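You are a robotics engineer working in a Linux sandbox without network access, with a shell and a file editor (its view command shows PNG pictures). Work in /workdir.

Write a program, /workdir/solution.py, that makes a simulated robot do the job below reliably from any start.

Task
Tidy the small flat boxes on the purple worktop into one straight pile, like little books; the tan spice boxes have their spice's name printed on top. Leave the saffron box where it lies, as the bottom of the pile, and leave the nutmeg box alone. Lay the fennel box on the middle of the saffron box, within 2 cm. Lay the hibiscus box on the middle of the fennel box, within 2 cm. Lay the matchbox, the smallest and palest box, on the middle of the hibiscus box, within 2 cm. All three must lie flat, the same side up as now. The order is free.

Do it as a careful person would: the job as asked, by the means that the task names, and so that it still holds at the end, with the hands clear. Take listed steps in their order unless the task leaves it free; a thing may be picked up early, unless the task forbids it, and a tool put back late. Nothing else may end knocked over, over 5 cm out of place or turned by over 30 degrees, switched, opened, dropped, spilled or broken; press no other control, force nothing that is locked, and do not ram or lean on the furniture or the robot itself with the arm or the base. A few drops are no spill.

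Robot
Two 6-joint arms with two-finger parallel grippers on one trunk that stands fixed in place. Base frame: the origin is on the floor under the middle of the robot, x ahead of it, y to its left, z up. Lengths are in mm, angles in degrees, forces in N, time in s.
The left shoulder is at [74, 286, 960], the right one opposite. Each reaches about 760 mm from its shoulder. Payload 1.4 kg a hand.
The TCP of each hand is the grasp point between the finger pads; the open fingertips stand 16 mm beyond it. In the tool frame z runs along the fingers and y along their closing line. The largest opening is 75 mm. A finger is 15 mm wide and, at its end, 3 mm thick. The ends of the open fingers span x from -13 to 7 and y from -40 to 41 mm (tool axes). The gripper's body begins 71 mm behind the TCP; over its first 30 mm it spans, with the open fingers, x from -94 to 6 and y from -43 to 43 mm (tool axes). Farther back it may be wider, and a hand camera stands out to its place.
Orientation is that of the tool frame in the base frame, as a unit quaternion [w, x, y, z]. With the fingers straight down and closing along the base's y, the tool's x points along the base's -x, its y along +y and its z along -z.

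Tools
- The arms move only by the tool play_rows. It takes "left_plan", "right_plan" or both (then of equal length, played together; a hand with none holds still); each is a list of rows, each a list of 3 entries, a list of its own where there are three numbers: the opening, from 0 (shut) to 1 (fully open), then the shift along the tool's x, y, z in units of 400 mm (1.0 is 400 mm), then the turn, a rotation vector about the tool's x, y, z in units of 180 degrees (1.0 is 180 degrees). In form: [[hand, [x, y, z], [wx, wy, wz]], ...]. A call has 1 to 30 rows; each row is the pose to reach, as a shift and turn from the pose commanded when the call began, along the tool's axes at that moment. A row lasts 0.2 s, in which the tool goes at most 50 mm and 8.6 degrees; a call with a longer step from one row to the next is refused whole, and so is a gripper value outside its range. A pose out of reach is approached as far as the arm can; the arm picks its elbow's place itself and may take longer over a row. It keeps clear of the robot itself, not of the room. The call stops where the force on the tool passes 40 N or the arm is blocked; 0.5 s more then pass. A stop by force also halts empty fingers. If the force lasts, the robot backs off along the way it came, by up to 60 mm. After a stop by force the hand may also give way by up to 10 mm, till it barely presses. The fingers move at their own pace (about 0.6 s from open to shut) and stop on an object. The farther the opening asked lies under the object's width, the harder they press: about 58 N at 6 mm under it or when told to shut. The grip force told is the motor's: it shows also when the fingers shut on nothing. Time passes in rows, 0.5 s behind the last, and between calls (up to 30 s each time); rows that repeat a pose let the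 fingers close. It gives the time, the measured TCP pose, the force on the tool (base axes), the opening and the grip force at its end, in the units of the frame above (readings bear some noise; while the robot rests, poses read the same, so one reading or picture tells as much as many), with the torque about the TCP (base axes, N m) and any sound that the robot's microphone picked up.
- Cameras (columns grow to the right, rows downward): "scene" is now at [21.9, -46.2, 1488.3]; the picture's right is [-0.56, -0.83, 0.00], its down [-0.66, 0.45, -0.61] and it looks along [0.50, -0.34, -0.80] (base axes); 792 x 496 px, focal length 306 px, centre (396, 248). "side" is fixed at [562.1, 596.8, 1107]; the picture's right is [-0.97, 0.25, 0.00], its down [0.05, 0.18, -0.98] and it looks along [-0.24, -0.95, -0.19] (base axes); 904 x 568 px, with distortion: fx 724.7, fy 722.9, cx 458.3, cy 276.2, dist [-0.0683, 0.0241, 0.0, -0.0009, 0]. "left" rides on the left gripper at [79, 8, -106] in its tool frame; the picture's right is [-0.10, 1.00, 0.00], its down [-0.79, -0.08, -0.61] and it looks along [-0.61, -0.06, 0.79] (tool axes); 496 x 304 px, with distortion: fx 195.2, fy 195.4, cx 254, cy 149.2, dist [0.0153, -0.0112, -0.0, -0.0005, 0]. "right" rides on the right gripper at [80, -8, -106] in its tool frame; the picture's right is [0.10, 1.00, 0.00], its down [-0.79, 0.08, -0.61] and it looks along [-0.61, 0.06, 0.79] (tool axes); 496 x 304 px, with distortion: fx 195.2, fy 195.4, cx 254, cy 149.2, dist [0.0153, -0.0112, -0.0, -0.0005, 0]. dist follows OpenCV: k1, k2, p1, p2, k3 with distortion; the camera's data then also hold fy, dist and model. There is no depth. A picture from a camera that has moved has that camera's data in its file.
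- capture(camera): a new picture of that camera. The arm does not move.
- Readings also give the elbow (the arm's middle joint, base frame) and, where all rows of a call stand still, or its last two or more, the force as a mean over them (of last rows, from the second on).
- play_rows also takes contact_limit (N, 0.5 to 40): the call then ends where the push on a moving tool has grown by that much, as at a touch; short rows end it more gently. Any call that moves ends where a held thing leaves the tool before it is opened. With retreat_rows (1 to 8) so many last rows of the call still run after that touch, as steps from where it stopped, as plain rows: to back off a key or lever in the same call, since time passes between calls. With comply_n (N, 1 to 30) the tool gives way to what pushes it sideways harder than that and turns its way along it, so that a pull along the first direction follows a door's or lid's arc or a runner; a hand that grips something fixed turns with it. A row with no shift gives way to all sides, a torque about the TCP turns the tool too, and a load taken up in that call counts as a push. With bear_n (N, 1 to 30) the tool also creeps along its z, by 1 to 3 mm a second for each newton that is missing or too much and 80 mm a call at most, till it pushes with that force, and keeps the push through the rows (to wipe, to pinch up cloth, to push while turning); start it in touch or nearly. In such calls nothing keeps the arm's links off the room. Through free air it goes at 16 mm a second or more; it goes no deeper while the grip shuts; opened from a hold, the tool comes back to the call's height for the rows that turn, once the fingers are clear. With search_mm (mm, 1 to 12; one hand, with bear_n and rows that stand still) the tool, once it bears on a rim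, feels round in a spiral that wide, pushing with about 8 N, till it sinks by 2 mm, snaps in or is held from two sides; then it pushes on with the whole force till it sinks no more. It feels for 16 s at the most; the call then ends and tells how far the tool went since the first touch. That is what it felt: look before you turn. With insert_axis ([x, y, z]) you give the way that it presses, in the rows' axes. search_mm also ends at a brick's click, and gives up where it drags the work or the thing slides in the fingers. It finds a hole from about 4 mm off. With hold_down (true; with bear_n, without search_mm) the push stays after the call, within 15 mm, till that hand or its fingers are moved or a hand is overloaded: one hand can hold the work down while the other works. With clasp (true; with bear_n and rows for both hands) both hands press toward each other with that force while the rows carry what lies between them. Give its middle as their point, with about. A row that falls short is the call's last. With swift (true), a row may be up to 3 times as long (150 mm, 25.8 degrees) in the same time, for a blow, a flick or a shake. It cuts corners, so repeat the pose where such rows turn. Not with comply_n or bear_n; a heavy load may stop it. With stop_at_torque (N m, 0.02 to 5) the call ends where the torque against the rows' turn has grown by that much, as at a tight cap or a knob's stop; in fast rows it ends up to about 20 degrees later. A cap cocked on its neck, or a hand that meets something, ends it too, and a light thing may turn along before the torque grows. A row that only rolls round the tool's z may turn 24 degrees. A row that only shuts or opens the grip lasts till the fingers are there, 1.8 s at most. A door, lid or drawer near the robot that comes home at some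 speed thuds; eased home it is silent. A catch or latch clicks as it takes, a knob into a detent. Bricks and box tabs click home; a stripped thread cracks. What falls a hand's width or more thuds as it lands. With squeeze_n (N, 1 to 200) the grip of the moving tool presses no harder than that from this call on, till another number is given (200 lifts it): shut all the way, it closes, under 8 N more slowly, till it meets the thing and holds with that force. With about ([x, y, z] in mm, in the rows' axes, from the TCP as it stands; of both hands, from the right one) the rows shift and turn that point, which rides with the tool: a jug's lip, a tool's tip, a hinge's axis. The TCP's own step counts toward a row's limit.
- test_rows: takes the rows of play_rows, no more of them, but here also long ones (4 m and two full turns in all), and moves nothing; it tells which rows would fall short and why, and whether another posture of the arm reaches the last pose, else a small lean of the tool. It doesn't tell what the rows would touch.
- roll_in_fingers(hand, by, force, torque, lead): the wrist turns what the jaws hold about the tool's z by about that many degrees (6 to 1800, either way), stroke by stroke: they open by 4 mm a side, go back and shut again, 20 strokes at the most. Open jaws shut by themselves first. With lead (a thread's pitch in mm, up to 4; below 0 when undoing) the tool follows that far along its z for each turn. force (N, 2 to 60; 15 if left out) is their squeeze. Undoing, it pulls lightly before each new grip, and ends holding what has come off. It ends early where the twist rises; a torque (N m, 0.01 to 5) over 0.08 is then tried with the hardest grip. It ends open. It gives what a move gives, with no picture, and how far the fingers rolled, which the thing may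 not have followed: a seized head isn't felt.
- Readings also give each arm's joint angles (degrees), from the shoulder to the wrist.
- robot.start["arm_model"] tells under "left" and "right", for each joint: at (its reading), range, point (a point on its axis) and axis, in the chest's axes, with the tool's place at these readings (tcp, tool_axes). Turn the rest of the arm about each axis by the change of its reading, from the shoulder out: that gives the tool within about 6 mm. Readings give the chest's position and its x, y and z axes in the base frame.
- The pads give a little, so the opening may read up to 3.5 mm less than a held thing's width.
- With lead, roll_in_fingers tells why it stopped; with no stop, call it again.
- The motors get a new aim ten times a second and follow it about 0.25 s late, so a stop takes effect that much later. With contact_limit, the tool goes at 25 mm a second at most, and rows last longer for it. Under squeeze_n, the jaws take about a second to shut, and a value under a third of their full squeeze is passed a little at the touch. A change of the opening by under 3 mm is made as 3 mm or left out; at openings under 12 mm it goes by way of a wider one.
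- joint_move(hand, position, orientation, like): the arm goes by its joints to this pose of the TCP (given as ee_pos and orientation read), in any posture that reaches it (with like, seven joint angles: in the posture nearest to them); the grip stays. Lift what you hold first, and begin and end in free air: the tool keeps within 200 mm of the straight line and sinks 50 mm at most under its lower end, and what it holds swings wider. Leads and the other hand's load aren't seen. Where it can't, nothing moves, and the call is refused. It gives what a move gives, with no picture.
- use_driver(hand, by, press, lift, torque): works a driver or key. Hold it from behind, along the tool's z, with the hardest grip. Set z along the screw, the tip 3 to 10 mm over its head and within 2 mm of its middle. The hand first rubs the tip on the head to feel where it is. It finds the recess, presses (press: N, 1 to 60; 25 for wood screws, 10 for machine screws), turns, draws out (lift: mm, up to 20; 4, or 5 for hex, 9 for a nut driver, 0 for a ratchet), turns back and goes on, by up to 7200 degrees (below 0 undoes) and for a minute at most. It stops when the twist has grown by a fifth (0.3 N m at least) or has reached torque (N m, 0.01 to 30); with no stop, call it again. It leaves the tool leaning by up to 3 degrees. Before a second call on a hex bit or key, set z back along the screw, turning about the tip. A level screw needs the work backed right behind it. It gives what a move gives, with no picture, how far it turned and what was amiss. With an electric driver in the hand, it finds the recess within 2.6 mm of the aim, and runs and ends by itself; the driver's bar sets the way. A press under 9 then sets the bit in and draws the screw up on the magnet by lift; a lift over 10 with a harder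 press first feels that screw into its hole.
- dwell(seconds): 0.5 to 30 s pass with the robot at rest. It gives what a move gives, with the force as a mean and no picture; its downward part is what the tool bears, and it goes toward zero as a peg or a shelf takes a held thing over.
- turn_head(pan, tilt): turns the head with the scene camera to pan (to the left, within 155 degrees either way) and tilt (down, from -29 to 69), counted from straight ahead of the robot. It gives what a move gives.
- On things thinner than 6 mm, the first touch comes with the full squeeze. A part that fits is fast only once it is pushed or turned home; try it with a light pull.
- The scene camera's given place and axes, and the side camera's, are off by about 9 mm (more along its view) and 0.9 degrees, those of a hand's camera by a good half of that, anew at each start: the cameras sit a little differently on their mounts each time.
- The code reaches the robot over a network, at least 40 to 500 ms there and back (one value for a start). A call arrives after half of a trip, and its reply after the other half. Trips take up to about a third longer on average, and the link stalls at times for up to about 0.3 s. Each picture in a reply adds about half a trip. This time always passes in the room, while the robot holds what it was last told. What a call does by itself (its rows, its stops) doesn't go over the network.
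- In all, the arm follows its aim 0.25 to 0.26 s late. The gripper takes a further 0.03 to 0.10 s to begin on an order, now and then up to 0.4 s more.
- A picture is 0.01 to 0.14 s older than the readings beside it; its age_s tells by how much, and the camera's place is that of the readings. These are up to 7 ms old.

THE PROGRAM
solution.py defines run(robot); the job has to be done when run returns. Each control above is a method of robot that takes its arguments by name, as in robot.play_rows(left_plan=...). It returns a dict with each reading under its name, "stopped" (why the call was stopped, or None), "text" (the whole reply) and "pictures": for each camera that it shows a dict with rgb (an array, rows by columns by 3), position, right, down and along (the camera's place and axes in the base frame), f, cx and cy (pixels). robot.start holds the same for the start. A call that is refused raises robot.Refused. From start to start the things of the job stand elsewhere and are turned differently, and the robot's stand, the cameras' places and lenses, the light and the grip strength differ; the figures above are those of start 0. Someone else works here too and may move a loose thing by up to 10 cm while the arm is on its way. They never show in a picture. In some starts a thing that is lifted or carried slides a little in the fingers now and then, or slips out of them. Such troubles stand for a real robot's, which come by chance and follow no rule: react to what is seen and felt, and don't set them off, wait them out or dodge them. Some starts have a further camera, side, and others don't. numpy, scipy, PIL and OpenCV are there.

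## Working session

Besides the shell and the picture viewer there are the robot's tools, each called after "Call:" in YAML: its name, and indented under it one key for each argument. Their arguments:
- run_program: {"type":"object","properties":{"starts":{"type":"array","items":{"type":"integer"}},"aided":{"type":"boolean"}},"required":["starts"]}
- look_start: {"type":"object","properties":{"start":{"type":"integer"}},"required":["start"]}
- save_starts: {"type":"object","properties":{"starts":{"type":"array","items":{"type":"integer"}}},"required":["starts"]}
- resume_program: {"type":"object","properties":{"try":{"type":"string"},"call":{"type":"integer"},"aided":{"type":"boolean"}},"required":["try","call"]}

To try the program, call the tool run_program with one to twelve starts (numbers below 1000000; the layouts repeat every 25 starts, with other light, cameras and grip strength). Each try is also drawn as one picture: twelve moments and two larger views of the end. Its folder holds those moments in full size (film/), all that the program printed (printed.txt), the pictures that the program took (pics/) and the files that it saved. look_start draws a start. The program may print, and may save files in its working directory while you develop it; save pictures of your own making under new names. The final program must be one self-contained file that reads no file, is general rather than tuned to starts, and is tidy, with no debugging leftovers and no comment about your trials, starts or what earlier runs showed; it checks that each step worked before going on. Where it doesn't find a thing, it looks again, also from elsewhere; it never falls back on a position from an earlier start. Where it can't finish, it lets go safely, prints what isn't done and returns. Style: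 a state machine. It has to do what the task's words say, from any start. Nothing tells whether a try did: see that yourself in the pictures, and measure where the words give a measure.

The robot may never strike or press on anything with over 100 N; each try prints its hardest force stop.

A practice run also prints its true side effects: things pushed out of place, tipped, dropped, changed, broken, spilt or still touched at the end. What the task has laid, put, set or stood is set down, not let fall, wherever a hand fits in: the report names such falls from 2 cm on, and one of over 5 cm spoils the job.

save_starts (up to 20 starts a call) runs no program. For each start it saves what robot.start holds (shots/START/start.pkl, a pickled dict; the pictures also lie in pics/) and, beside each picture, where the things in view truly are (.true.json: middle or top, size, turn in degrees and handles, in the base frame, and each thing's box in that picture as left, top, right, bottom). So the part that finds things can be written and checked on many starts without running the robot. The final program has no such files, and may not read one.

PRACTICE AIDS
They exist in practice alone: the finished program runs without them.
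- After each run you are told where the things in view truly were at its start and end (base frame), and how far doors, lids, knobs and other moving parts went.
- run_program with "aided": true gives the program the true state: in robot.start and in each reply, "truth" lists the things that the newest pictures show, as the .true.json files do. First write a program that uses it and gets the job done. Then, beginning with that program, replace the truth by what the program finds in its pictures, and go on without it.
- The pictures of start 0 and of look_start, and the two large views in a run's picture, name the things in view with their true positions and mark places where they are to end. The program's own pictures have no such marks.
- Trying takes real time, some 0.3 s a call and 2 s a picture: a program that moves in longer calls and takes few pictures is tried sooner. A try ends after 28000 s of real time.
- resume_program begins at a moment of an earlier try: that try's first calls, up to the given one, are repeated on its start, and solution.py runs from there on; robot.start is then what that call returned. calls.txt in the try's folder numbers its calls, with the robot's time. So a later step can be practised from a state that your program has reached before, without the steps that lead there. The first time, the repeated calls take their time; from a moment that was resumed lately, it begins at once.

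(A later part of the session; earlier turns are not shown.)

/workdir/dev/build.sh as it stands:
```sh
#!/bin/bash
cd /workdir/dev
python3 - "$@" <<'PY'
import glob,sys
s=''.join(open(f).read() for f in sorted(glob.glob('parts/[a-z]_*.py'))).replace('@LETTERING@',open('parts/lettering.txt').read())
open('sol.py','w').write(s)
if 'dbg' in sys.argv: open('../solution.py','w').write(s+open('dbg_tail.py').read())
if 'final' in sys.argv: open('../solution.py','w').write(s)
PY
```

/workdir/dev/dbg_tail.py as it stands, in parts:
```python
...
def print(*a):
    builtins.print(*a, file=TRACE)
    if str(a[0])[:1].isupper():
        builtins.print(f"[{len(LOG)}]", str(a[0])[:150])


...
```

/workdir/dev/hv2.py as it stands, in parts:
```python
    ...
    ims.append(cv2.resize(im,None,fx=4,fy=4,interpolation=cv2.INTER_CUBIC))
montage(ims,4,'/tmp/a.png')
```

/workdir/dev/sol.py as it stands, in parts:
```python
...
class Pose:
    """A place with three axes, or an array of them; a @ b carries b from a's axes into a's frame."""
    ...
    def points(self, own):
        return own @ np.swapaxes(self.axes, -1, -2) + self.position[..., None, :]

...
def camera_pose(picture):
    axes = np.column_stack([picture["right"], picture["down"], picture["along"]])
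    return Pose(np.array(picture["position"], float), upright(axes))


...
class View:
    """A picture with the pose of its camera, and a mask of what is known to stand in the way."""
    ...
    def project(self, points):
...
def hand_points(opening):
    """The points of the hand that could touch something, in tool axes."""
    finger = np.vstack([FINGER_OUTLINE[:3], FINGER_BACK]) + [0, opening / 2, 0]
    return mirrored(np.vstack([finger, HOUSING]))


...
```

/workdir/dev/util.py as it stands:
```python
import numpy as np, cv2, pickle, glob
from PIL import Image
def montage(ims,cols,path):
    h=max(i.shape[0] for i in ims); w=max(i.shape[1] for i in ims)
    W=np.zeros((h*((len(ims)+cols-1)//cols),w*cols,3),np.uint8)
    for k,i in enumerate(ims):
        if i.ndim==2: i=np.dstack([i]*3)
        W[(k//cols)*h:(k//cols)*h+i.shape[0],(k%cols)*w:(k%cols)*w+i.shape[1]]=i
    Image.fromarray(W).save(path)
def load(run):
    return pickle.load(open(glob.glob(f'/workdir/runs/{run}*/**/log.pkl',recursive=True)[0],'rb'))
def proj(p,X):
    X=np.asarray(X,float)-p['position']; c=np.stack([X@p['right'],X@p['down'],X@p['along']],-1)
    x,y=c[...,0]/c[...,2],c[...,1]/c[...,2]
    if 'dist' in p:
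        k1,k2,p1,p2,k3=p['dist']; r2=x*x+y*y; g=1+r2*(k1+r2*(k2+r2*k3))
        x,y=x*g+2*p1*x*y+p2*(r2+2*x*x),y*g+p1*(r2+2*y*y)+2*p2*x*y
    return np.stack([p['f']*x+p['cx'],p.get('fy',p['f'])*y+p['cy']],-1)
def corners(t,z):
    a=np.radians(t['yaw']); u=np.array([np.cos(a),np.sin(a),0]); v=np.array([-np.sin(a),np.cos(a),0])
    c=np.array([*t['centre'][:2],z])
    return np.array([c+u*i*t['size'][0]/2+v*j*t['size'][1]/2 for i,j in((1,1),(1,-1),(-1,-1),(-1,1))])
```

```bash
cd /workdir; ls runs/031_start19 runs/031_start19/film | head -40; ls runs/031_start19/pics | head -60 | tr '\n' ' '; python3 - <<'E'
import numpy as np
R={15:((539,-2),(540,-1),(540,-1),(536,-2),(536,2)),16:((456,-174),(457,-174),(458,-173),(459,-176),(459,-176)),
17:((597,150),(598,150),(597,148),(594,144),(593,143)),18:((534,175),(528,172),(529,174),(528,175),(527,175)),
19:((561,-108),(562,-107),(561,-108),(565,-113),(565,-115)),20:((437,-60),(437,-60),(435,-58),(434,-59),(432,-58)),
21:((609,-15),(610,-16),(611,-19),(610,-16),(608,-20)),22:((489,-242),(489,-242),(490,-241),(488,-240),(487,-239)),
23:((488,-1),(488,-1),(489,-1),(489,0),(488,2)),24:((500,3),(501,3),(503,4),(501,6),(503,-2))}
print('\nstart  saffron moved, fennel, hibiscus, matchbox off')
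for s,p in R.items(): print(s,np.linalg.norm(np.diff(np.array(p,float),axis=0),axis=1).round(1))
E
```

```text
runs/031_start19:
calls.txt
film
film.png
pics
printed.txt
solution.py

runs/031_start19/film:
00_0s.png
01_17s.png
02_36s.png
03_53s.png
04_68s.png
05_85s.png
06_93s.png
07_113s.png
08_134s.png
09_153s.png
10_182s.png
11_193s.png
000_left.json 000_left.png 000_right.json 000_right.png 000_scene.json 000_scene.png 000_side.json 000_side.png 001_left.json 001_left.png 002_right.json 002_right.png 007_scene.json 007_scene.png 010_right.json 010_right.png 015_right.json 015_right.png 017_right.json 017_right.png 019_right.json 019_right.png 025_right.json 025_right.png 028_right.json 028_right.png 030_right.json 030_right.png 047_scene.json 047_scene.png 050_right.json 050_right.png 055_right.json 055_right.png 057_right.json 057_right.png 059_right.json 059_right.png 062_right.json 062_right.png 071_scene.json 071_scene.png 074_right.json 074_right.png 078_right.json 078_right.png 081_right.json 081_right.png 087_right.json 087_right.png 090_right.json 090_right.png 092_right.json 092_right.png 108_scene.json 108_scene.png 111_right.json 111_right.png 115_right.json 115_right.png 
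start  saffron moved, fennel, hibiscus, matchbox off
15 [1.4 0.  4.1 4. ]
16 [1.  1.4 3.2 0. ]
17 [1.  2.2 5.  1.4]
18 [6.7 2.2 1.4 1. ]
19 [1.4 1.4 6.4 2. ]
20 [0.  2.8 1.4 2.2]
21 [1.4 3.2 3.2 4.5]
22 [0.  1.4 2.2 1.4]
23 [0.  1.  1.  2.2]
24 [1.  2.2 2.8 8.2]
```

View /workdir/runs/031_start19/film.png

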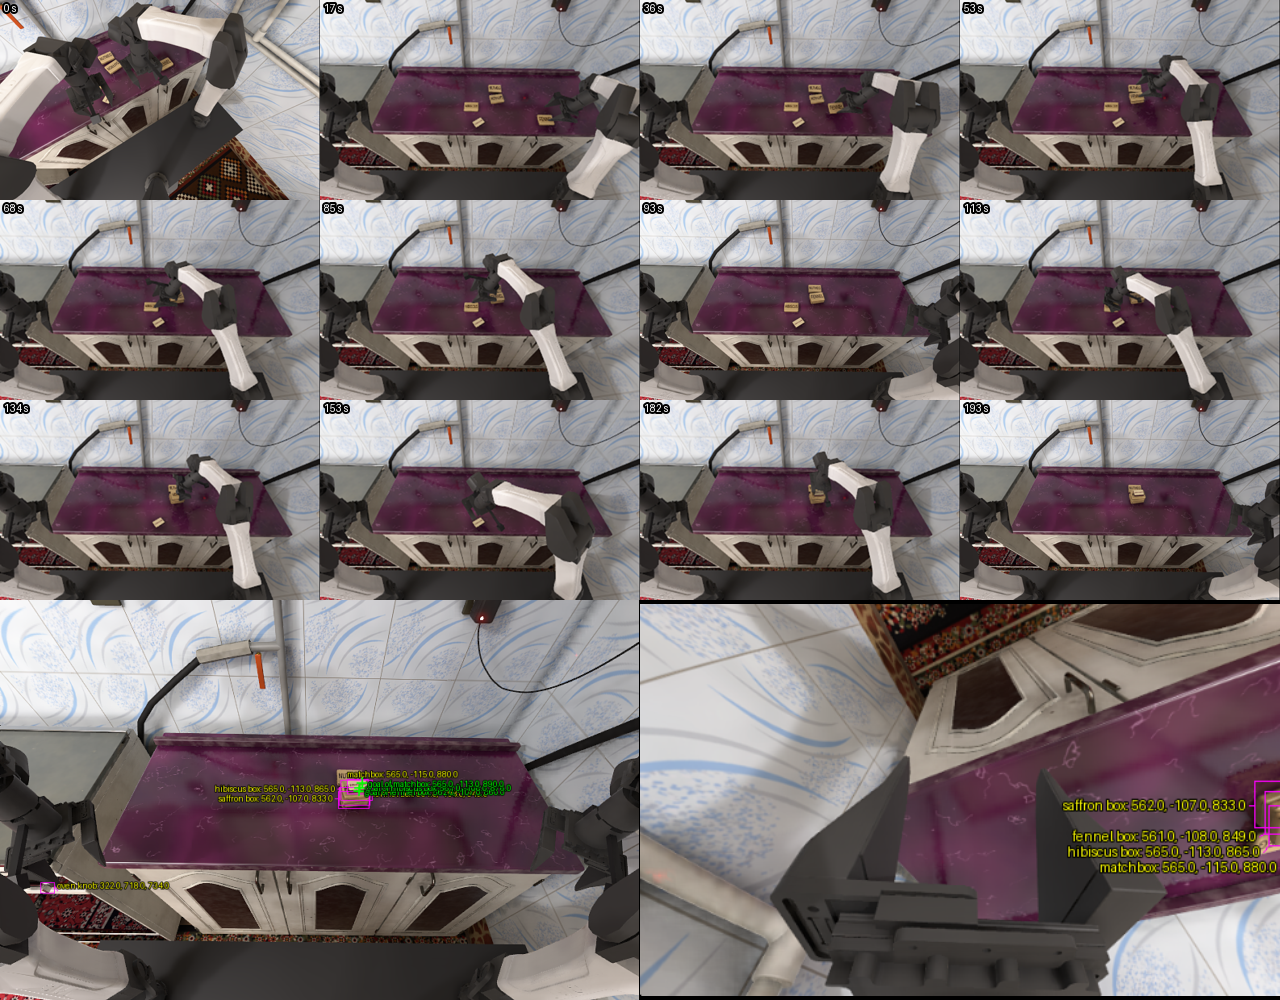

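```bash
cd /workdir/dev; sed -n 47,72p ../runs/031_start19/calls.txt | tr '\n' ';'; python3 - <<'E'
from util import *
import json
ims=[]
for k in (50,55,57,59,62,81):
    im=np.array(Image.open(f'../runs/031_start19/pics/{k:03}_right.png').convert('RGB')).copy()
    j=json.load(open(f'../runs/031_start19/pics/{k:03}_right.json')); print(k,j.get('position'))
    cv2.putText(im,str(k),(4,296),0,.7,(255,255,0),2); ims.append(im)
montage(ims,3,'/tmp/a.png')
ims=[]
for s in (16,18,21,24):
    fs=sorted(glob.glob(f'../runs/031_start{s}/pics/*_scene.png'))[1:]
    print(s,[f[-13:-10] for f in fs])
    for f in (fs+[None]*6)[:6]:
        if f:
            im=np.array(Image.open(f).convert('RGB'))[165:345,240:560].copy(); cv2.putText(im,f'{s}:{f[-13:-10]}',(4,172),0,.5,(255,255,0),1)
        else: im=np.zeros((180,320,3),np.uint8)
        ims.append(im)
montage(ims,6,'/tmp/b.png')
E
```

```text
47 77.4 s play_rows;48 77.6 s capture;49 79.1 s play_rows;50 79.3 s capture;51 80.6 s play_rows;52 82.9 s play_rows;53 84.8 s play_rows;54 85.7 s play_rows;55 91.2 s play_rows;56 92.3 s turn_head;57 92.5 s capture;58 102.2 s play_rows;59 102.3 s capture;60 104.7 s play_rows;61 106.0 s play_rows;62 107.5 s play_rows;63 107.7 s capture;64 110.0 s play_rows;65 110.2 s capture;66 112.0 s play_rows;67 113.5 s play_rows;68 114.8 s play_rows;69 116.1 s play_rows;70 116.3 s capture;71 120.1 s play_rows;72 120.3 s capture;50 [497.4, 47.5, 1022.9]
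55 [494.5, 54.7, 998.2]
57 [495.2, 55.7, 979.6]
59 [493.4, 55.1, 978.8]
62 [493.3, 54.9, 977.5]
81 [506.4, -97.4, 885.9]
16 ['007', '050', '090', '106', '145']
18 ['007', '048', '084', '100', '135']
21 ['006', '045', '092', '138', '153', '193']
24 ['006', '041', '080', '115', '131', '164']
```

View /tmp/a.png

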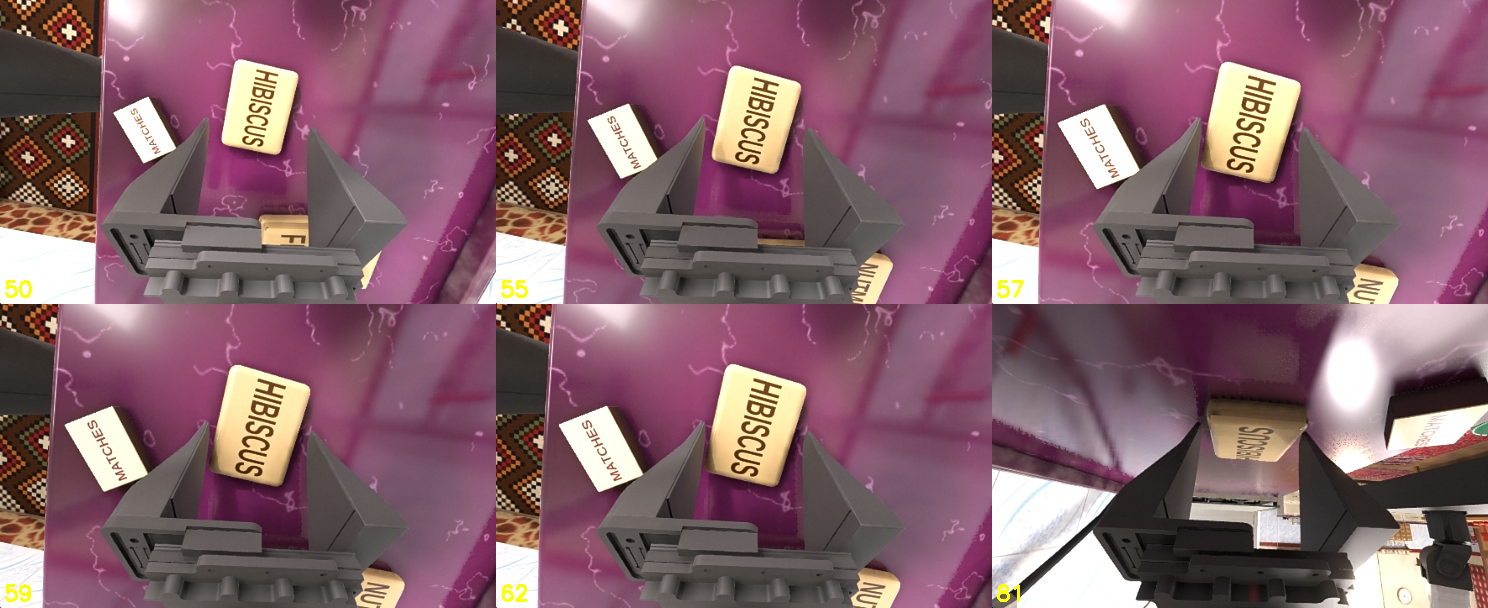

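View /tmp/b.png

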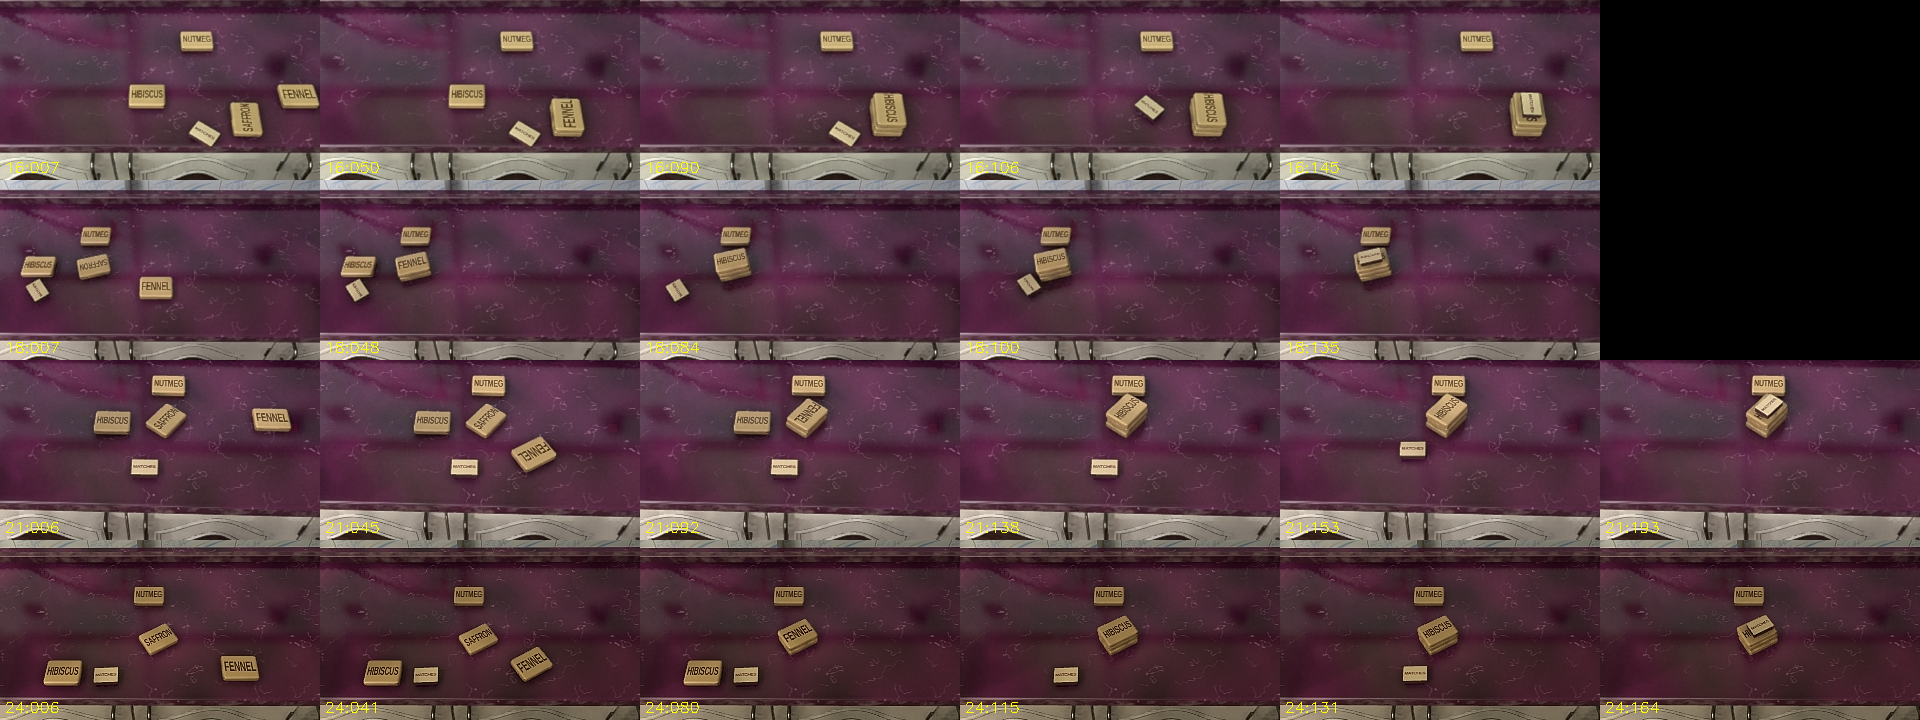

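```bash
cd /workdir/dev; cp ../solution.py final_v3.py; rm -rf parts_v3; cp -r parts parts_v3; ./build.sh dbg
```

```text
(no output)
```

Call:
run_program:
  starts: [18,19,43,44,46,42]
  aided: true

```text
start 18: the program ran to its end; ended at 160 s after 111 calls; force stops 0; side effects: none; picture: runs/032_start18/film.png
truly, at the start (base frame, mm): fennel box middle [469.0, 14.0, 833.0], turned -90.0 degrees; saffron box middle [534.0, 175.0, 833.0], turned 106.0 degrees; hibiscus box middle [533.0, 316.0, 833.0], turned -90.0 degrees; matchbox middle [458.0, 302.0, 832.0], turned 38.0 degrees; nutmeg box middle [640.0, 182.0, 833.0], turned -90.0 degrees
truly, at the end (base frame, mm): fennel box middle [535.0, 176.0, 849.0], turned -73.0 degrees; saffron box middle [535.0, 174.0, 833.0], turned 107.0 degrees; hibiscus box middle [533.0, 177.0, 865.0], turned -74.0 degrees; matchbox middle [532.0, 177.0, 880.0], turned -74.0 degrees; oven knob middle [322.0, 718.0, 734.0], turned to 0.0 degrees (shut 0.0, open 210.0); front right burner knob middle [322.0, 805.0, 734.0], turned to 0.0 degrees (shut 0.0, open 160.0)
truly, parts that move: oven knob turns from 0 (shut) to 210 (open) degrees: 0 at the start, 0 to 0 on the way, 0 at the end; middle corner cupboard door turns from 0 (shut) to 100 (open) degrees: 0 at the start, 0 to 0 on the way, 0 at the end; cooker gas valve turns from 0 (shut) to 90 (open) degrees: 0 at the start, 0 to 0 on the way, 0 at the end; front right burner knob turns from 0 (shut) to 160 (open) degrees: 0 at the start, 0 to 0 on the way, 0 at the end; left corner cupboard door turns from 0 (shut) to 100 (open) degrees: 0 at the start, 0 to 0 on the way, 0 at the end
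[41] The fennel box lies 0 mm from the middle of the saffron box.
[79] The hibiscus box lies 3 mm from the middle of the fennel box.
[111] The matchbox lies 3 mm from the middle of the hibiscus box.
[111] The pile is done.
calls 111 clock 159.3 setbacks 0 detours 0

start 19: the program ran to its end; ended at 230 s after 138 calls; force stops 0; side effects: none; picture: runs/032_start19/film.png
truly, at the start (base frame, mm): fennel box middle [422.0, -359.0, 833.0], turned -90.0 degrees; saffron box middle [561.0, -108.0, 833.0], turned 100.0 degrees; hibiscus box middle [500.0, 38.0, 833.0], turned -90.0 degrees; matchbox middle [400.0, -3.0, 832.0], turned 125.0 degrees; nutmeg box middle [640.0, -102.0, 833.0], turned -90.0 degrees
truly, at the end (base frame, mm): fennel box middle [564.0, -103.0, 849.0], turned -81.0 degrees; saffron box middle [561.0, -107.0, 833.0], turned 99.0 degrees; hibiscus box middle [567.0, -100.0, 865.0], turned -84.0 degrees; matchbox middle [567.0, -105.0, 880.0], turned 96.0 degrees
truly, parts that move: oven knob turns from 0 (shut) to 210 (open) degrees: 0 at the start, 0 to 0 on the way, 0 at the end; right corner cupboard door turns from 0 (shut) to 100 (open) degrees: 0 at the start, 0 to 0 on the way, 0 at the end; cooker gas valve turns from 0 (shut) to 90 (open) degrees: 0 at the start, 0 to 0 on the way, 0 at the end; middle corner cupboard door turns from 0 (shut) to 100 (open) degrees: 0 at the start, 0 to 0 on the way, 0 at the end
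[38] The fennel box lies 4 mm from the middle of the saffron box.
[50] GRIP: the fingers do not get round the hibiscus box
[57] The fennel box lies 2 mm from the middle of the saffron box.
[93] The hibiscus box lies 2 mm from the middle of the fennel box.
[95] APPROACH: the matchbox is not where it was seen
[138] The matchbox lies 4 mm from the middle of the hibiscus box.
[138] The pile is done.
calls 138 clock 229.3 setbacks 2 detours 0

start 43: the program ran to its end; ended at 149 s after 95 calls; force stops 0; side effects: none; picture: runs/032_start43/film.png
truly, at the start (base frame, mm): fennel box middle [469.0, 14.0, 833.0], turned -90.0 degrees; saffron box middle [534.0, 175.0, 833.0], turned 106.0 degrees; hibiscus box middle [533.0, 316.0, 833.0], turned -90.0 degrees; matchbox middle [458.0, 302.0, 832.0], turned 38.0 degrees; nutmeg box middle [640.0, 182.0, 833.0], turned -90.0 degrees
truly, at the end (base frame, mm): fennel box middle [534.0, 182.0, 849.0], turned -73.0 degrees; saffron box middle [534.0, 174.0, 833.0], turned 106.0 degrees; hibiscus box middle [533.0, 187.0, 865.0], turned -74.0 degrees; matchbox middle [531.0, 191.0, 880.0], turned -74.0 degrees; oven knob middle [321.0, 718.0, 734.0], turned to 0.0 degrees (shut 0.0, open 210.0); front right burner knob middle [321.0, 805.0, 734.0], turned to 0.0 degrees (shut 0.0, open 160.0)
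truly, parts that move: oven knob turns from 0 (shut) to 210 (open) degrees: 0 at the start, 0 to 0 on the way, 0 at the end; cooker gas valve turns from 0 (shut) to 90 (open) degrees: 0 at the start, 0 to 0 on the way, 0 at the end; middle corner cupboard door turns from 0 (shut) to 100 (open) degrees: 0 at the start, 0 to 0 on the way, 0 at the end; front right burner knob turns from 0 (shut) to 160 (open) degrees: 0 at the start, 0 to 0 on the way, 0 at the end; left corner cupboard door turns from 0 (shut) to 100 (open) degrees: 0 at the start, 0 to 0 on the way, 0 at the end
[36] The fennel box lies 8 mm from the middle of the saffron box.
[66] The hibiscus box lies 6 mm from the middle of the fennel box.
[95] The matchbox lies 4 mm from the middle of the hibiscus box.
[95] The pile is done.
calls 95 clock 148.9 setbacks 0 detours 0

start 44: the program ran to its end; ended at 277 s after 156 calls; force stops 0; side effects: none; picture: runs/032_start44/film.png
truly, at the start (base frame, mm): fennel box middle [422.0, -359.0, 833.0], turned -90.0 degrees; saffron box middle [561.0, -108.0, 833.0], turned 100.0 degrees; hibiscus box middle [500.0, 38.0, 833.0], turned -90.0 degrees; matchbox middle [400.0, -3.0, 832.0], turned 125.0 degrees; nutmeg box middle [640.0, -102.0, 833.0], turned -90.0 degrees
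truly, at the end (base frame, mm): fennel box middle [563.0, -107.0, 849.0], turned -81.0 degrees; saffron box middle [562.0, -107.0, 833.0], turned 100.0 degrees; hibiscus box middle [563.0, -110.0, 865.0], turned -84.0 degrees; matchbox middle [564.0, -111.0, 880.0], turned 95.0 degrees; oven knob middle [322.0, 718.0, 734.0], turned to 0.0 degrees (shut 0.0, open 210.0)
truly, parts that move: oven knob turns from 0 (shut) to 210 (open) degrees: 0 at the start, 0 to 0 on the way, 0 at the end; right corner cupboard door turns from 0 (shut) to 100 (open) degrees: 0 at the start, 0 to 0 on the way, 0 at the end; cooker gas valve turns from 0 (shut) to 90 (open) degrees: 0 at the start, 0 to 0 on the way, 0 at the end; middle corner cupboard door turns from 0 (shut) to 100 (open) degrees: 0 at the start, 0 to 0 on the way, 0 at the end
[39] The fennel box lies 4 mm from the middle of the saffron box.
[65] CARRY: the right arm was stopped: stopped in row 7 (right hand): the held thing left the tool; the commanded pose is now the measured one
[87] GRIP: the hibiscus box is no longer where it was
[125] The hibiscus box lies 3 mm from the middle of the fennel box.
[156] The matchbox lies 2 mm from the middle of the hibiscus box.
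[156] The pile is done.
calls 156 clock 275.8 setbacks 2 detours 0

start 46: the program ran to its end; ended at 215 s after 140 calls; force stops 0; side effects: none; picture: runs/032_start46/film.png
truly, at the start (base frame, mm): fennel box middle [618.0, -253.0, 833.0], turned -90.0 degrees; saffron box middle [609.0, -15.0, 833.0], turned -37.0 degrees; hibiscus box middle [599.0, 105.0, 833.0], turned -90.0 degrees; matchbox middle [478.0, 28.0, 832.0], turned -90.0 degrees
truly, at the end (base frame, mm): fennel box middle [609.0, -18.0, 849.0], turned 143.0 degrees; saffron box middle [610.0, -16.0, 833.0], turned -38.0 degrees; hibiscus box middle [617.0, -16.0, 865.0], turned -36.0 degrees; matchbox middle [611.0, -20.0, 880.0], turned -37.0 degrees; oven knob middle [372.0, 668.0, 734.0], turned to 0.0 degrees (shut 0.0, open 210.0)
truly, parts that move: oven knob turns from 0 (shut) to 210 (open) degrees: 0 at the start, 0 to 0 on the way, 0 at the end; middle corner cupboard door turns from 0 (shut) to 100 (open) degrees: 0 at the start, 0 to 0 on the way, 0 at the end; front right burner knob turns from 0 (shut) to 160 (open) degrees: 0 at the start, 0 to 0 on the way, 0 at the end; cooker gas valve turns from 0 (shut) to 90 (open) degrees: 0 at the start, 0 to 0 on the way, 0 at the end
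[73] The fennel box lies 4 mm from the middle of the saffron box.
[108] The hibiscus box lies 7 mm from the middle of the fennel box.
[140] The matchbox lies 8 mm from the middle of the hibiscus box.
[140] The pile is done.
calls 140 clock 214.6 setbacks 0 detours 1

start 42: the program ran to its end; ended at 160 s after 111 calls; force stops 0; side effects: none; picture: runs/032_start42/film.png
truly, at the start (base frame, mm): fennel box middle [496.0, -58.0, 833.0], turned -90.0 degrees; saffron box middle [597.0, 150.0, 833.0], turned 121.0 degrees; hibiscus box middle [541.0, 372.0, 833.0], turned -90.0 degrees; matchbox middle [475.0, 127.0, 832.0], turned 4.0 degrees; nutmeg box middle [690.0, 170.0, 833.0], turned -90.0 degrees
truly, at the end (base frame, mm): fennel box middle [597.0, 149.0, 849.0], turned -59.0 degrees; saffron box middle [598.0, 150.0, 833.0], turned 121.0 degrees; hibiscus box middle [592.0, 147.0, 865.0], turned 121.0 degrees; matchbox middle [588.0, 148.0, 880.0], turned -59.0 degrees; oven knob middle [371.0, 668.0, 734.0], turned to 0.0 degrees (shut 0.0, open 210.0); front right burner knob middle [371.0, 755.0, 734.0], turned to 0.0 degrees (shut 0.0, open 160.0)
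truly, parts that move: oven knob turns from 0 (shut) to 210 (open) degrees: 0 at the start, 0 to 0 on the way, 0 at the end; front right burner knob turns from 0 (shut) to 160 (open) degrees: 0 at the start, 0 to 0 on the way, 0 at the end; middle corner cupboard door turns from 0 (shut) to 100 (open) degrees: 0 at the start, 0 to 0 on the way, 0 at the end; cooker gas valve turns from 0 (shut) to 90 (open) degrees: 0 at the start, 0 to 0 on the way, 0 at the end
[41] The fennel box lies 5 mm from the middle of the saffron box.
[81] The hibiscus box lies 6 mm from the middle of the fennel box.
[111] The matchbox lies 0 mm from the middle of the hibiscus box.
[111] The pile is done.
calls 111 clock 159.6 setbacks 0 detours 0
```

```bash
cd /workdir/dev; awk '/PLAN hibiscus/{f=1} f' ../runs/032_start19/trace.txt | grep -v "^   [a-z]* box\|^   matchbox" | head -52 | sed 's/ mount .*//' | cut -c1-200; echo -------; awk '/PLAN hibiscus/{f=1} f' ../runs/032_start44/trace.txt | grep -v "^   [a-z]* box\|^   matchbox\|corr" | head -75 | cut -c1-200
```

```text
  PLAN hibiscus box right cost 19.0 w 60.0 pick [503.5  34.9 845.7] [-85. -25.   0.] in box [12.7  0.7 12.7] [  6. -25.   0.] -> fennel box [564.1 -90.1 865. ] -83
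== approach t=59.7
     39 t69 r n25 hand [502.4  29.9 896.8] [-85.2 -24.   -0.2] lag [ 0.4 -3.2 -4.6] [-0.6  0.3 -0.1] m [ 4.2 15. ] w 75.0 F [7.9, 2.2, 1.1] 
      find hibi pic 39 score 0.99 rim 1.00 in tool [-5.2 -2.6 65. ] vs expected [-4.4 -5.3  2.6] yaw -0.0 tilt 0.1
      corr [ 2.3  6.9 -0.2] [ 0.1 -2.2 -1.2] hand [507.6  26.2 894.4] [-85.  -24.1  -0.2]
  PLAN hibiscus box right cost 15.4 w 60.0 pick [503.9  34.9 845.7] [-82. -25.   0.] in box [12.7  1.1 12.7] [  9. -25.   0.] -> fennel box [564.1 -90.1 865. ] -83
== grip t=68.6
     41 t71 r n 1 hand [507.2  25.5 893.9] [-85.  -24.   -0.1] lag [ 0.1 -3.  -4.9] [-0.5  0.3  0.1] m [15.2 15. ] w 75.0 F [6.5, 2.0, 0.4] 
     42 t72 r n 2 hand [506.7  35.  895.4] [-82.9 -25.3   1.4] lag [ 3.  -2.9  9.9] [-0.  -1.1 -0.8] m [13.4 17.3] w 75.0 F [4.9, 1.4, 1.3] 
     43 t74 r n 6 hand [503.4  35.9 864.5] [-81.8 -24.8  -0.1] lag [ 2.5 -1.9  8.7] [-0.3 -1.  -0.6] m [13.6 19.8] w 75.0 F [-0.4, 0.5, 1.9] 
      find hibi pic 43 score 0.99 rim 1.00 in tool [-3.1  0.6 34.5] vs expected [-0.5 -0.8 -0.7] yaw 0.1 tilt 0.5
      corr [3.2 6.2 0.5] [ 0.5 -2.  -1.3] hand [504.4  35.7 865.6] [-81.8 -25.3  -0.4]
      TRUTH fennel box [566.0, -104.0, 849.0] -> [568.0, -102.0, 849.0] yaw -81.0 tilt 0
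     45 t76 r n 4 hand [507.3  36.7 849.6] [-81.7 -25.5   0.7] lag [ 6.   0.5 13. ] [ 0.4 -1.4 -0.3] m [16.5 21.1] w 74.9 F [5.3, 2.1, 3.3] 
      find hibi pic 45 score 0.99 rim 1.00 in tool [ 2.4 -3.  20.1] vs expected [0.1 0.4 0. ] yaw 0.0 tilt 0.2
      corr [2.8 6.3 0.5] [ 0.3 -2.2 -1.3] hand [507.3  37.3 850.2] [-81.7 -25.4   0.8]
     47 t78 r n 2 hand [507.3  36.9 849.2] [-81.9 -25.7   2.1] lag [ 9.9  2.9 17.1] [ 1.5 -3.3 -0.1] m [22.7 20.5] w 75.0 F [9.5, 4.2, 4.0] 
      find hibi pic 47 score 0.99 rim 1.00 in tool [ 2.3 -3.1 20. ] vs expected [ 0.1  0.5 -0.8] yaw 0.3 tilt 0.3
      corr [2.3 6.3 1.2] [ 0.6 -2.1 -1.6] hand [507.   37.3 850. ] [-82.  -26.    1.9]
     49 t80 r n 2 hand [505.7  36.1 849.6] [-81.9 -25.3   1. ] lag [12.   4.5 21.2] [ 2.  -4.1  0.2] m [20.5 20.5] w 75.0 F [-4.7, -1.3, 3.3] 
      find hibi pic 49 score 0.99 rim 1.00 in tool [ 2.7 -1.9 20.1] vs expected [ 0.4 -0.5 -0.1] yaw -0.0 tilt 0.2
      corr [2.7 6.7 1.3] [ 0.7 -2.3 -1.5] hand [506.2  36.9 850. ] [-81.8 -25.5   1. ]
GRIP: the fingers do not get round the hibiscus box
== recover t=79.5
     51 t81 r n 1 hand [506.   36.5 849.6] [-81.9 -25.4   1.1] lag [11.9  4.5 21.1] [ 2.  -4.   0.2] m [20.5 20.5] w 75.0 F [-4.5, -2.0, 3.5] 
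      TRUTH fennel box [568.0, -102.0, 849.0] -> [562.0, -105.0, 849.0] yaw -81.0 tilt 0
      TRUTH hibiscus box [501.0, 38.0, 833.0] -> [495.0, 37.0, 833.0] yaw -90.0 tilt 0
     52 t83 r n 8 hand [491.9  29.7 901.5] [-82.2 -24.2  -3.6] lag [-0.9 -1.7 -7. ] [-0.2  0.8 -0.1] m [ 5.5 20.5] w 75.0 F [1.7, -0.2, -1.4] 
     53 t85 r n 7 hand [505.2  35.8 933.7] [-82.  -25.8   2.6] lag [ 1.  -1.1 -2.9] [-0.   0.3 -0.3] m [ 4.5 20.5] w 75.0 F [1.6, 1.5, 0.0] 
     54 t86 r n 1 hand [505.2  35.8 933.6] [-82.  -25.8   2.6] lag [ 1.  -1.1 -3. ] [-0.   0.3 -0.3] m [ 4.5 21.2] w 75.0 F [0.3, 0.1, -0.5] 
== survey t=86.3
     55 t92 r n24 hand [ 251.1 -437.9 1002.1] [-30.1  -0.2   0.4] lag [ 2.1  1.  -0.9] [ 0.4  0.3 -0.4] m [ 4.  22.1] w 75.0 F [2.7, -0.3, 2.2] 
== choose t=93.0
  overhang 2.3 offset [-0.   2.3] true [1. 2.] support moved [-0.7 -1.9]
The fennel box lies 2 mm from the middle of the saffron box.
  PLAN hibiscus box right cost 20.1 w 60.0 pick [498.2  36.3 844.8] [89.4 40.   0. ] in box [10.3  0.  11.8] [180.  40.   0.] -> fennel box [560.4 -91.9 865. ] -82
== approach t=93.0
     58 t102 r n28 hand [496.7  33.1 898.7] [89.2 39.2 -0. ] lag [ 0.6 -2.2 -2. ] [-0.4  0.2 -0.6] m [  9.4 129.1] w 75.0 F [12.4, 5.9, 1.1] 
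      find hibi pic 58 score 0.98 rim 0.94 in tool [36.8 -0.2 54.4] vs expected [ 8.8 -1.  -0.9] yaw -0.8 tilt 1.3
      corr [2.5 9.4 0.9] [ 0.1 -1.1 -0.7] hand [499.6  41.3 898.5] [90.1 38.7  1.3]
  PLAN hibiscus box right cost 12.1 w 60.0 pick [498.2  37.4 845.2] [89.4 35.   0. ] in box [ 9.2  0.  12.2] [180.  35.   0.] -> fennel box [560.4 -91.9 865. ] -82
== grip t=102.1
     60 t104 r n 1 hand [498.7  42.2 898.7] [90.  38.6  1.3] lag [ 0.1 -2.5 -2.9] [-0.5  0.3 -0.6] m [ 16.7 129.1] w 75.0 F [5.6, 2.3, 0.9] 
     61 t106 r n 2 hand [498.   38.9 881.1] [89.7 35.5  0. ] lag [-0.  -0.9 -2. ] [ 0.1  0.3 -0.3] m [ 19.2 129. ] w 75.0 F [12.5, 5.8, 1.1] 
     62 t107 r n 4 hand [497.7  38.1 869.2] [89.5 35.1 -0.2] lag [-0.5 -0.1  2. ] [ 0.2  0.2 -0.2] m [ 22.4 129.1] w 75.0 F [4.8, 2.5, 0.8] 
      find hibi pic 62 score 0.95 rim 0.85 in tool [13.3  0.2 35.1] vs expected [ 0.1  0.3 -0.2] yaw -0.0 tilt 0.0
      corr [2.3 9.5 1.1] [ 0.2 -1.1 -0.7] hand [498.3  37.2 869.4] [89.6 35.2 -0.2]
     64 t108 r n 1 hand [498.1  38.3 867.4] [89.6 35.3 -0.2] lag [ 0.2 -0.2  4.1] [ 0.5 -0.   0.2] m [ 26.8 129.9] w 75.0 F [1.2, 0.0, 0.7] 
      find hibi pic 64 score 0.95 rim 0.90 in tool [12.5  0.8 33.3] vs expected [ 0.1 -0.1 -0.4] yaw -0.0 tilt 0.0
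      corr [2.4 9.6 1.4] [ 0.2 -1.1 -0.6] hand [498.8  37.5 867.4] [89.6 35.3 -0.3]
     66 t111 r n 5 hand [497.9  38.2 848.3] [89.1 34.9  0. ] lag [ 0.5 -0.3  6.9] [ 0.4 -0.1 -0.1] m [ 27.3 130. ] w 75.0 F [-4.0, -2.3, 0.9] 
      find hibi pic 66 score 0.92 rim 0.63 in tool [ 0.8  0.5 17.9] vs expected [-0.  0.  0.] yaw 0.1 tilt 0.3
-------
  PLAN hibiscus box right cost 14.9 w 60.0 pick [489.2  17.1 845.7] [-84.3 -25.    0. ] in box [12.7  0.7 12.7] [  6. -25.   0.] -> fennel box [ 545.9 -109.9  865. ] -83
== approach t=64.6
     40 t74 r n24 hand [489.   13.1 896. ] [-84.5 -23.9  -0.4] lag [ 0.5 -2.4 -5.7] [-0.7  0.6 -0.1] m [ 4.2 17.4] w 75.0 F [6.1, 2.0, 0.6] 
      find hibi pic 40 score 0.99 rim 1.00 in tool [-1.2 -2.5 65.2] vs expected [-6.7 -5.6  2.4] yaw -0.7 tilt 0.2
  PLAN hibiscus box right cost 10.7 w 60.0 pick [489.6  17.1 845.7] [-81.3 -25.    0. ] in box [12.7  1.1 12.7] [  9. -25.   0.] -> fennel box [ 545.9 -109.9  865. ] -83
== grip t=73.6
     42 t76 r n 1 hand [494.9   6.5 893.7] [-83.8 -23.8  -0.5] lag [ 0.4 -2.4 -5.6] [-0.7  0.6 -0.1] m [17.6 17.4] w 75.0 F [5.9, 2.3, 0.9] 
     43 t78 r n 2 hand [490.8  17.5 886.3] [-81.8 -25.2   0.6] lag [ 1.6 -2.1  0. ] [-0.4  0.  -0.6] m [19.  18.9] w 75.0 F [5.0, 2.2, 0.8] 
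     44 t80 r n 5 hand [490.7  17.7 872. ] [-81.2 -25.2   0.8] lag [ 2.7 -1.5  6.3] [-0.1 -0.7 -0.5] m [20.4 20.4] w 75.0 F [-12.3, -4.7, 0.6] 
      find hibi pic 44 score 0.99 rim 1.00 in tool [-3.7  1.3 39.6] vs expected [-0.2  0.1 -0.6] yaw 0.1 tilt 0.2
     46 t82 r n 1 hand [489.6  18.6 864.9] [-81.3 -25.3   0.1] lag [ 1.3 -1.3  3.5] [-0.  -0.3 -0.3] m [21.7 20.9] w 75.0 F [-9.4, -4.1, 0.2] 
      find hibi pic 46 score 0.99 rim 1.00 in tool [-1.7  1.  34.2] vs expected [-0.3 -0.3  0.7] yaw -0.1 tilt 0.0
     48 t84 r n 4 hand [491.1  19.3 849. ] [-81.3 -25.3   0.3] lag [ 2.5 -0.6  7.3] [ 0.1 -0.6 -0.3] m [22.2 20.7] w 75.0 F [0.6, 0.2, 0.9] 
      find hibi pic 48 score 0.99 rim 1.00 in tool [ 4.  -0.3 20.1] vs expected [-0.1 -0.1 -0.7] yaw -0.0 tilt 0.1
     50 t86 r n 1 hand [491.3  19.4 848.8] [-81.2 -25.4   0.8] lag [ 3.8  0.3 10.3] [ 0.4 -1.2 -0.1] m [26.2 20.5] w 75.0 F [-10.0, -5.0, 1.7] 
      find hibi pic 50 score 0.99 rim 1.00 in tool [ 4.  -0.8 19.5] vs expected [-0.1  0.1 -0.1] yaw 0.0 tilt 0.1
     52 t88 r n 1 hand [491.2  19.3 848.8] [-81.2 -25.4   0.7] lag [ 5.2  1.3 13.4] [ 0.8 -1.7 -0. ] m [25.9 20.3] w 75.0 F [-7.8, -2.6, 2.7] 
      find hibi pic 52 score 0.99 rim 1.00 in tool [ 4.  -0.8 19.3] vs expected [ 0.1 -0.2 -0.3] yaw 0.0 tilt 0.1
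     54 t90 r n 1 hand [491.4  19.3 849. ] [-81.1 -25.4   0.6] lag [ 6.7  2.2 16.4] [ 1.2 -2.2  0.2] m [25.9 20. ] w 75.0 F [-7.6, -3.8, 3.4] 
      find hibi pic 54 score 0.99 rim 1.00 in tool [ 4.  -0.8 19.3] vs expected [ 0.2  0.1 -0.1] yaw -0.0 tilt 0.0
     56 t92 r n 1 hand [491.3  19.8 848.2] [-81.1 -25.1   0.7] lag [ 8.2  3.6 18.5] [ 1.2 -2.7  0.3] m [26.5 19.8] w 75.0 F [-0.9, -1.1, 4.6] 
      find hibi pic 56 score 0.99 rim 1.00 in tool [ 4.3 -1.  18.7] vs expected [ 0.2 -0.3  0.2] yaw 0.0 tilt 0.0
     58 t94 r n 1 hand [492.   19.8 847.8] [-81.3 -25.2   1.1] lag [10.2  4.7 20.8] [ 1.4 -3.7  0.3] m [27.  19.5] w 75.0 F [1.6, 0.6, 6.1] 
      find hibi pic 58 score 0.99 rim 1.00 in tool [ 4.2 -1.4 18.5] vs expected [ 0.1  0.2 -0.5] yaw -0.1 tilt 0.0
     60 t96 r n 5 hand [492.4  19.1 849.6] [-81.3 -25.3   1.2] lag [0.9 0.6 0.6] [ 0.2 -0.3 -0.1] m [25.9 19.5] w 75.0 F [-1.0, -0.1, 1.7] 
      TRUTH fennel box [564.0, -107.0, 849.0] -> [562.0, -107.0, 849.0] yaw -81.0 tilt 0
     61 t98 r n 1 hand [492.7  19.1 850. ] [-81.2 -25.3   1.3] lag [1.2 0.6 1. ] [ 0.3 -0.4 -0. ] m [25.9 20.3] w 58.8 F [1.6, -0.3, 1.0] 
== lift t=98.1
     62 t100 r n 3 hand [487.8  17.5 865.7] [-81.2 -24.8  -0.7] lag [ -3.7  -1.  -13.3] [-0.6  1.4  0. ] m [19.3 20.3] w 58.8 F [-5.7, -1.8, -2.9] 
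     63 t101 r n 3 hand [493.3  19.3 881.7] [-81.2 -25.3   1.2] lag [ -3.1  -0.8 -11.6] [-0.7  1.5  0. ] m [18.1 20.4] w 58.8 F [5.0, 2.1, -0.7] 
      find hibi pic 63 score 0.98 rim 0.69 in tool [ 3.9  0.1 19.4] vs expected [-0.6  0.1  1.1] yaw -1.7 tilt 2.0
== carry t=100.9
     65 t105 r n14 hand [482.5 -47.9 909.1] [-82.  -25.4   3.7] lag [0. 0. 0.] [0. 0. 0.] m [13.3 20.5] w 30.9 F [-1.1, -0.5, -0.7] stopped in row 7 (right hand): the held thing left the tool; the com
CARRY: the right arm was stopped: stopped in row 7 (right hand): the held thing left the tool; the commanded pose is now the measured one
== recover t=104.8
     66 t106 r n 1 hand [481.8 -48.4 908.9] [-82.  -25.4   3.5] lag [-0.7 -0.5 -0.2] [-0.1  0.2  0.1] m [50.8 33.2] w 0.0 F [-9.7, -2.4, -1.4] 
     67 t107 r n 3 hand [481.9 -48.2 930. ] [-82.  -25.2   3. ] lag [-0.6 -0.3 -5.2] [-0.3  0.7  0.1] m [41.6 33.2] w 0.0 F [-2.7, -0.6, -0.8] 
     68 t108 r n 1 hand [482.6 -48.5 933. ] [-82.1 -25.4   3.4] lag [ 0.2 -0.4 -7.2] [-0.3  0.7 -0. ] m [41.8 33.2] w 0.0 F [10.7, 3.1, 0.0] 
     69 t111 r n 1 hand [482.4 -48.1 933.5] [-82.  -25.4   3.5] lag [ 0.   0.  -6.7] [-0.3  0.7  0.1] m [41.8 33.2] w 75.0 F [-1.3, -0.8, 0.5] 
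== survey t=110.7
     70 t116 r n21 hand [ 252.6 -440.2 1006.3] [-30.1   0.4   1. ] lag [ 2.6 -0.2 -0.4] [ 0.4 -0.1 -0.1] m [ 4.1 34.4] w 75.0 F [2.2, -0.2, 1.9] 
== choose t=117.1
  PLAN hibiscus box right cost 10.7 w 60.0 pick [494.8 -30.4 845. ] [-80.  -5.   0.] in box [ 7.4 -0.1 12. ] [-3. -5.  0.] -> fennel box [ 544.6 -109.6  865. ] -82
== approach t=117.1
     73 t126 r n22 hand [491.6 -32.2 905.1] [-80.   -4.6   0.3] lag [-0.6 -2.   4.7] [ 0.  -0.5 -0. ] m [ 4.5 25.6] w 75.0 F [-3.4, -2.3, -1.4] 
      find hibi pic 73 score 0.99 rim 1.00 in tool [ 7.2 15.  73.8] vs expected [-2.4 11.7 -0.4] yaw 0.1 tilt 0.5
  PLAN hibiscus box right cost 15.5 w 60.0 pick [495.  -33.3 844.8] [100.  40.   0.] in box [10.3 -0.5 11.8] [177.  40.   0.] -> fennel box [ 544.6 -109.6  865. ] -82
== approach t=125.7
     75 t133 r n20 hand [488.2 -35.9 925.1] [10.2 18.4  0.4] lag [ 1.7 -1.7  3.6] [-0.  -0.3 -0.5] m [ 4.3 25.6] w 75.0 F [7.6, 4.4, 1.9] 
     76 t137 r n20 hand [495.2 -29.9 892.6] [99.7 39.8  0.7] lag [-0.6 -0.  -2.1] [-0.3  0.2 -0.3] m [ 4.2 90.4] w 75.0 F [3.8, 1.8, 1.6] 
      find hibi pic 76 score 0.98 rim 0.60 in tool [33.8 -2.  49.5] vs expected [1.2 0.9 0.7] yaw -0.3 tilt 0.9
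  PLAN hibiscus box right cost 12.6 w 60.0 pick [495.  -33.3 844.8] [100.  40.   0.] in box [10.3 -0.5 11.8] [177.  40.   0.] -> fennel box [ 544.6 -109.6  865. ] -82
== grip t=137.4
     78 t141 r n 1 hand [493.9 -28.2 892. ] [100.   38.9   0.6] lag [-0.6 -0.2 -2.1] [-0.3  0.2 -0.3] m [13.4 90.4] w 75.0 F [4.1, 2.6, 0.6] 
     79 t142 r n 2 hand [494.  -33.4 874.8] [100.   39.7   0.5] lag [-1.6 -0.2 -7.1] [-0.7  0.6 -0.3] m [17.4 88.6] w 75.0 F [9.1, 4.4, 1.5] 
     80 t143 r n 2 hand [495.4 -33.5 868.5] [100.3  40.2  -0.1] lag [-1.1 -0.4 -3.4] [-0.5  0.5 -0. ] m [23.4 88.4] w 75.0 F [11.4, 4.3, -0.4] 
      find hibi pic 80 score 0.95 rim 0.50 in tool [14.3 -1.9 33.4] vs expected [ 0.2  0.2 -0.1] yaw 0.0 tilt 0.3
     82 t146 r n 5 hand [498.1 -30.9 854.8] [100.1  40.6  -1.2] lag [0.2 1.3 5.7] [ 0.4 -0.3 -0. ] m [25.9 88.4] w 75.0 F [-3.7, -2.2, 0.5] 
      find hibi pic 82 score 0.91 rim 0.45 in tool [ 7.4  3.3 24.2] vs expected [-1.4 -0.5 -0.5] yaw 0.1 tilt 0.1
     84 t149 r n 3 hand [496.7 -33.4 845.7] [100.1  40.3  -0.4] lag [0.8 0.6 7.5] [ 0.8 -0.6  0. ] m [29.6 89.2] w 75.0 F [-5.1, -0.9, 0.4] 
      find hibi pic 84 score 0.87 rim 0.43 in tool [ 0.2  0.9 17.9] vs expected [-0.8 -0.3 -0.1] yaw 0.3 tilt 0.0
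     86 t151 r n 1 hand [497.1 -34.6 842. ] [99.9 39.8  0.2] lag [ 1.8 -0.9  5.8] [ 0.7 -0.3 -0.2] m [28.1 89.1] w 75.0 F [8.8, 1.4, 2.2] 
      find hibi pic 86 NONE r=15
GRIP: the hibiscus box is no longer where it was
== recover t=151.4
     88 t154 r n 1 hand [496.8 -34.5 841.8] [99.9 39.8  0.2] lag [ 1.5 -0.8  5.6] [ 0.7 -0.3 -0.2] m [28.1 89.1] w 75.0 F [3.6, -0.4, 2.2] 
     89 t156 r n 8 hand [495.7 -34.5 917.6] [100.1  39.6   0.3] lag [ 0.4 -0.8  1.4] [ 0.6 -0.2 -0. ] m [ 4.7 89.1] w 75.0 F [-4.2, -2.4, -1.5] 
     90 t157 r n 1 hand [495.7 -34.4 917.6] [100.1  39.6   0.3] lag [ 0.4 -0.7  1.4] [ 0.6 -0.2 -0. ] m [ 4.7 89.1] w 75.0 F [-2.8, -1.5, -0.5] 
== survey t=157.2
     91 t164 r n28 hand [ 251.9 -438.9  997.4] [-29.4   0.1  -0.3] lag [ 2.3  0.4 -1.2] [ 0.3 -0.2  0.6] m [ 4.5 89.1] w 75.0 F [1.9, -0.1, -0.5] 
== choose t=165.0
  PLAN hibiscus box right cost 10.6 w 60.0 pick [494.7 -30.4 845. ] [-79.9  -5.    0. ] in box [ 7.4 -0.1 12. ] [-3. -5.  0.] -> fennel box [ 544.6 -109.6  865. ] -82
== approach t=165.0
     94 t174 r n22 hand [491.9 -34.2 904.8] [-80.5  -4.9   0.1] lag [-0.5 -3.4  3.6] [ 0.2 -0.3  0.1] m [ 4.9 25. ] w 75.0 F [0.5, 1.1, 0.1] 
      find hibi pic 94 score 0.99 rim 1.00 in tool [ 8.7 15.4 73.1] vs expected [-2.4 12.1 -0.8] yaw -0.2 tilt 0.5
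```

```bash
cd /workdir/dev; python3 - <<'E'
from util import *
from sol import *
ims=[]
for r in ('032_start19','032_start18','029_start201','029_start202','030_start227'):
    st,L,F=load(r)
    if 'side' not in st['pictures']: continue
    p=st['pictures']['side']; v=View(p,camera_pose(p))
    side='left'
    w,x,y,z=st[side+'_orientation']; H=Pose(np.array(st[side+'_ee_pos'],float),Rotation.from_quat([x,y,z,w]).as_matrix())
    c=v.project(H.points(np.array([[-20,0,-60.]])))[0].astype(int); Z=2.2
    im=cv2.resize(p['rgb'],None,fx=Z,fy=Z,interpolation=cv2.INTER_CUBIC)
    for u in v.project(H.points(hand_points(75))): cv2.circle(im,tuple(((u+.5)*Z).astype(int)),3,(0,255,0),-1)
    im=np.pad(im,((400,400),(400,400),(0,0))); cx,cy=(c*Z).astype(int)+400
    ims.append(im[cy-300:cy+300,cx-330:cx+330]); print(r,H.position,p['position'])
    if len(ims)==2: break
montage(ims,2,'/tmp/a.png')
E
```

```text
032_start19 [272.7  25.8 998.6] [ 676.1  513.3 1177.4]
032_start18 [308.4 246.9 997. ] [ 384.2  817.7 1136.7]
```

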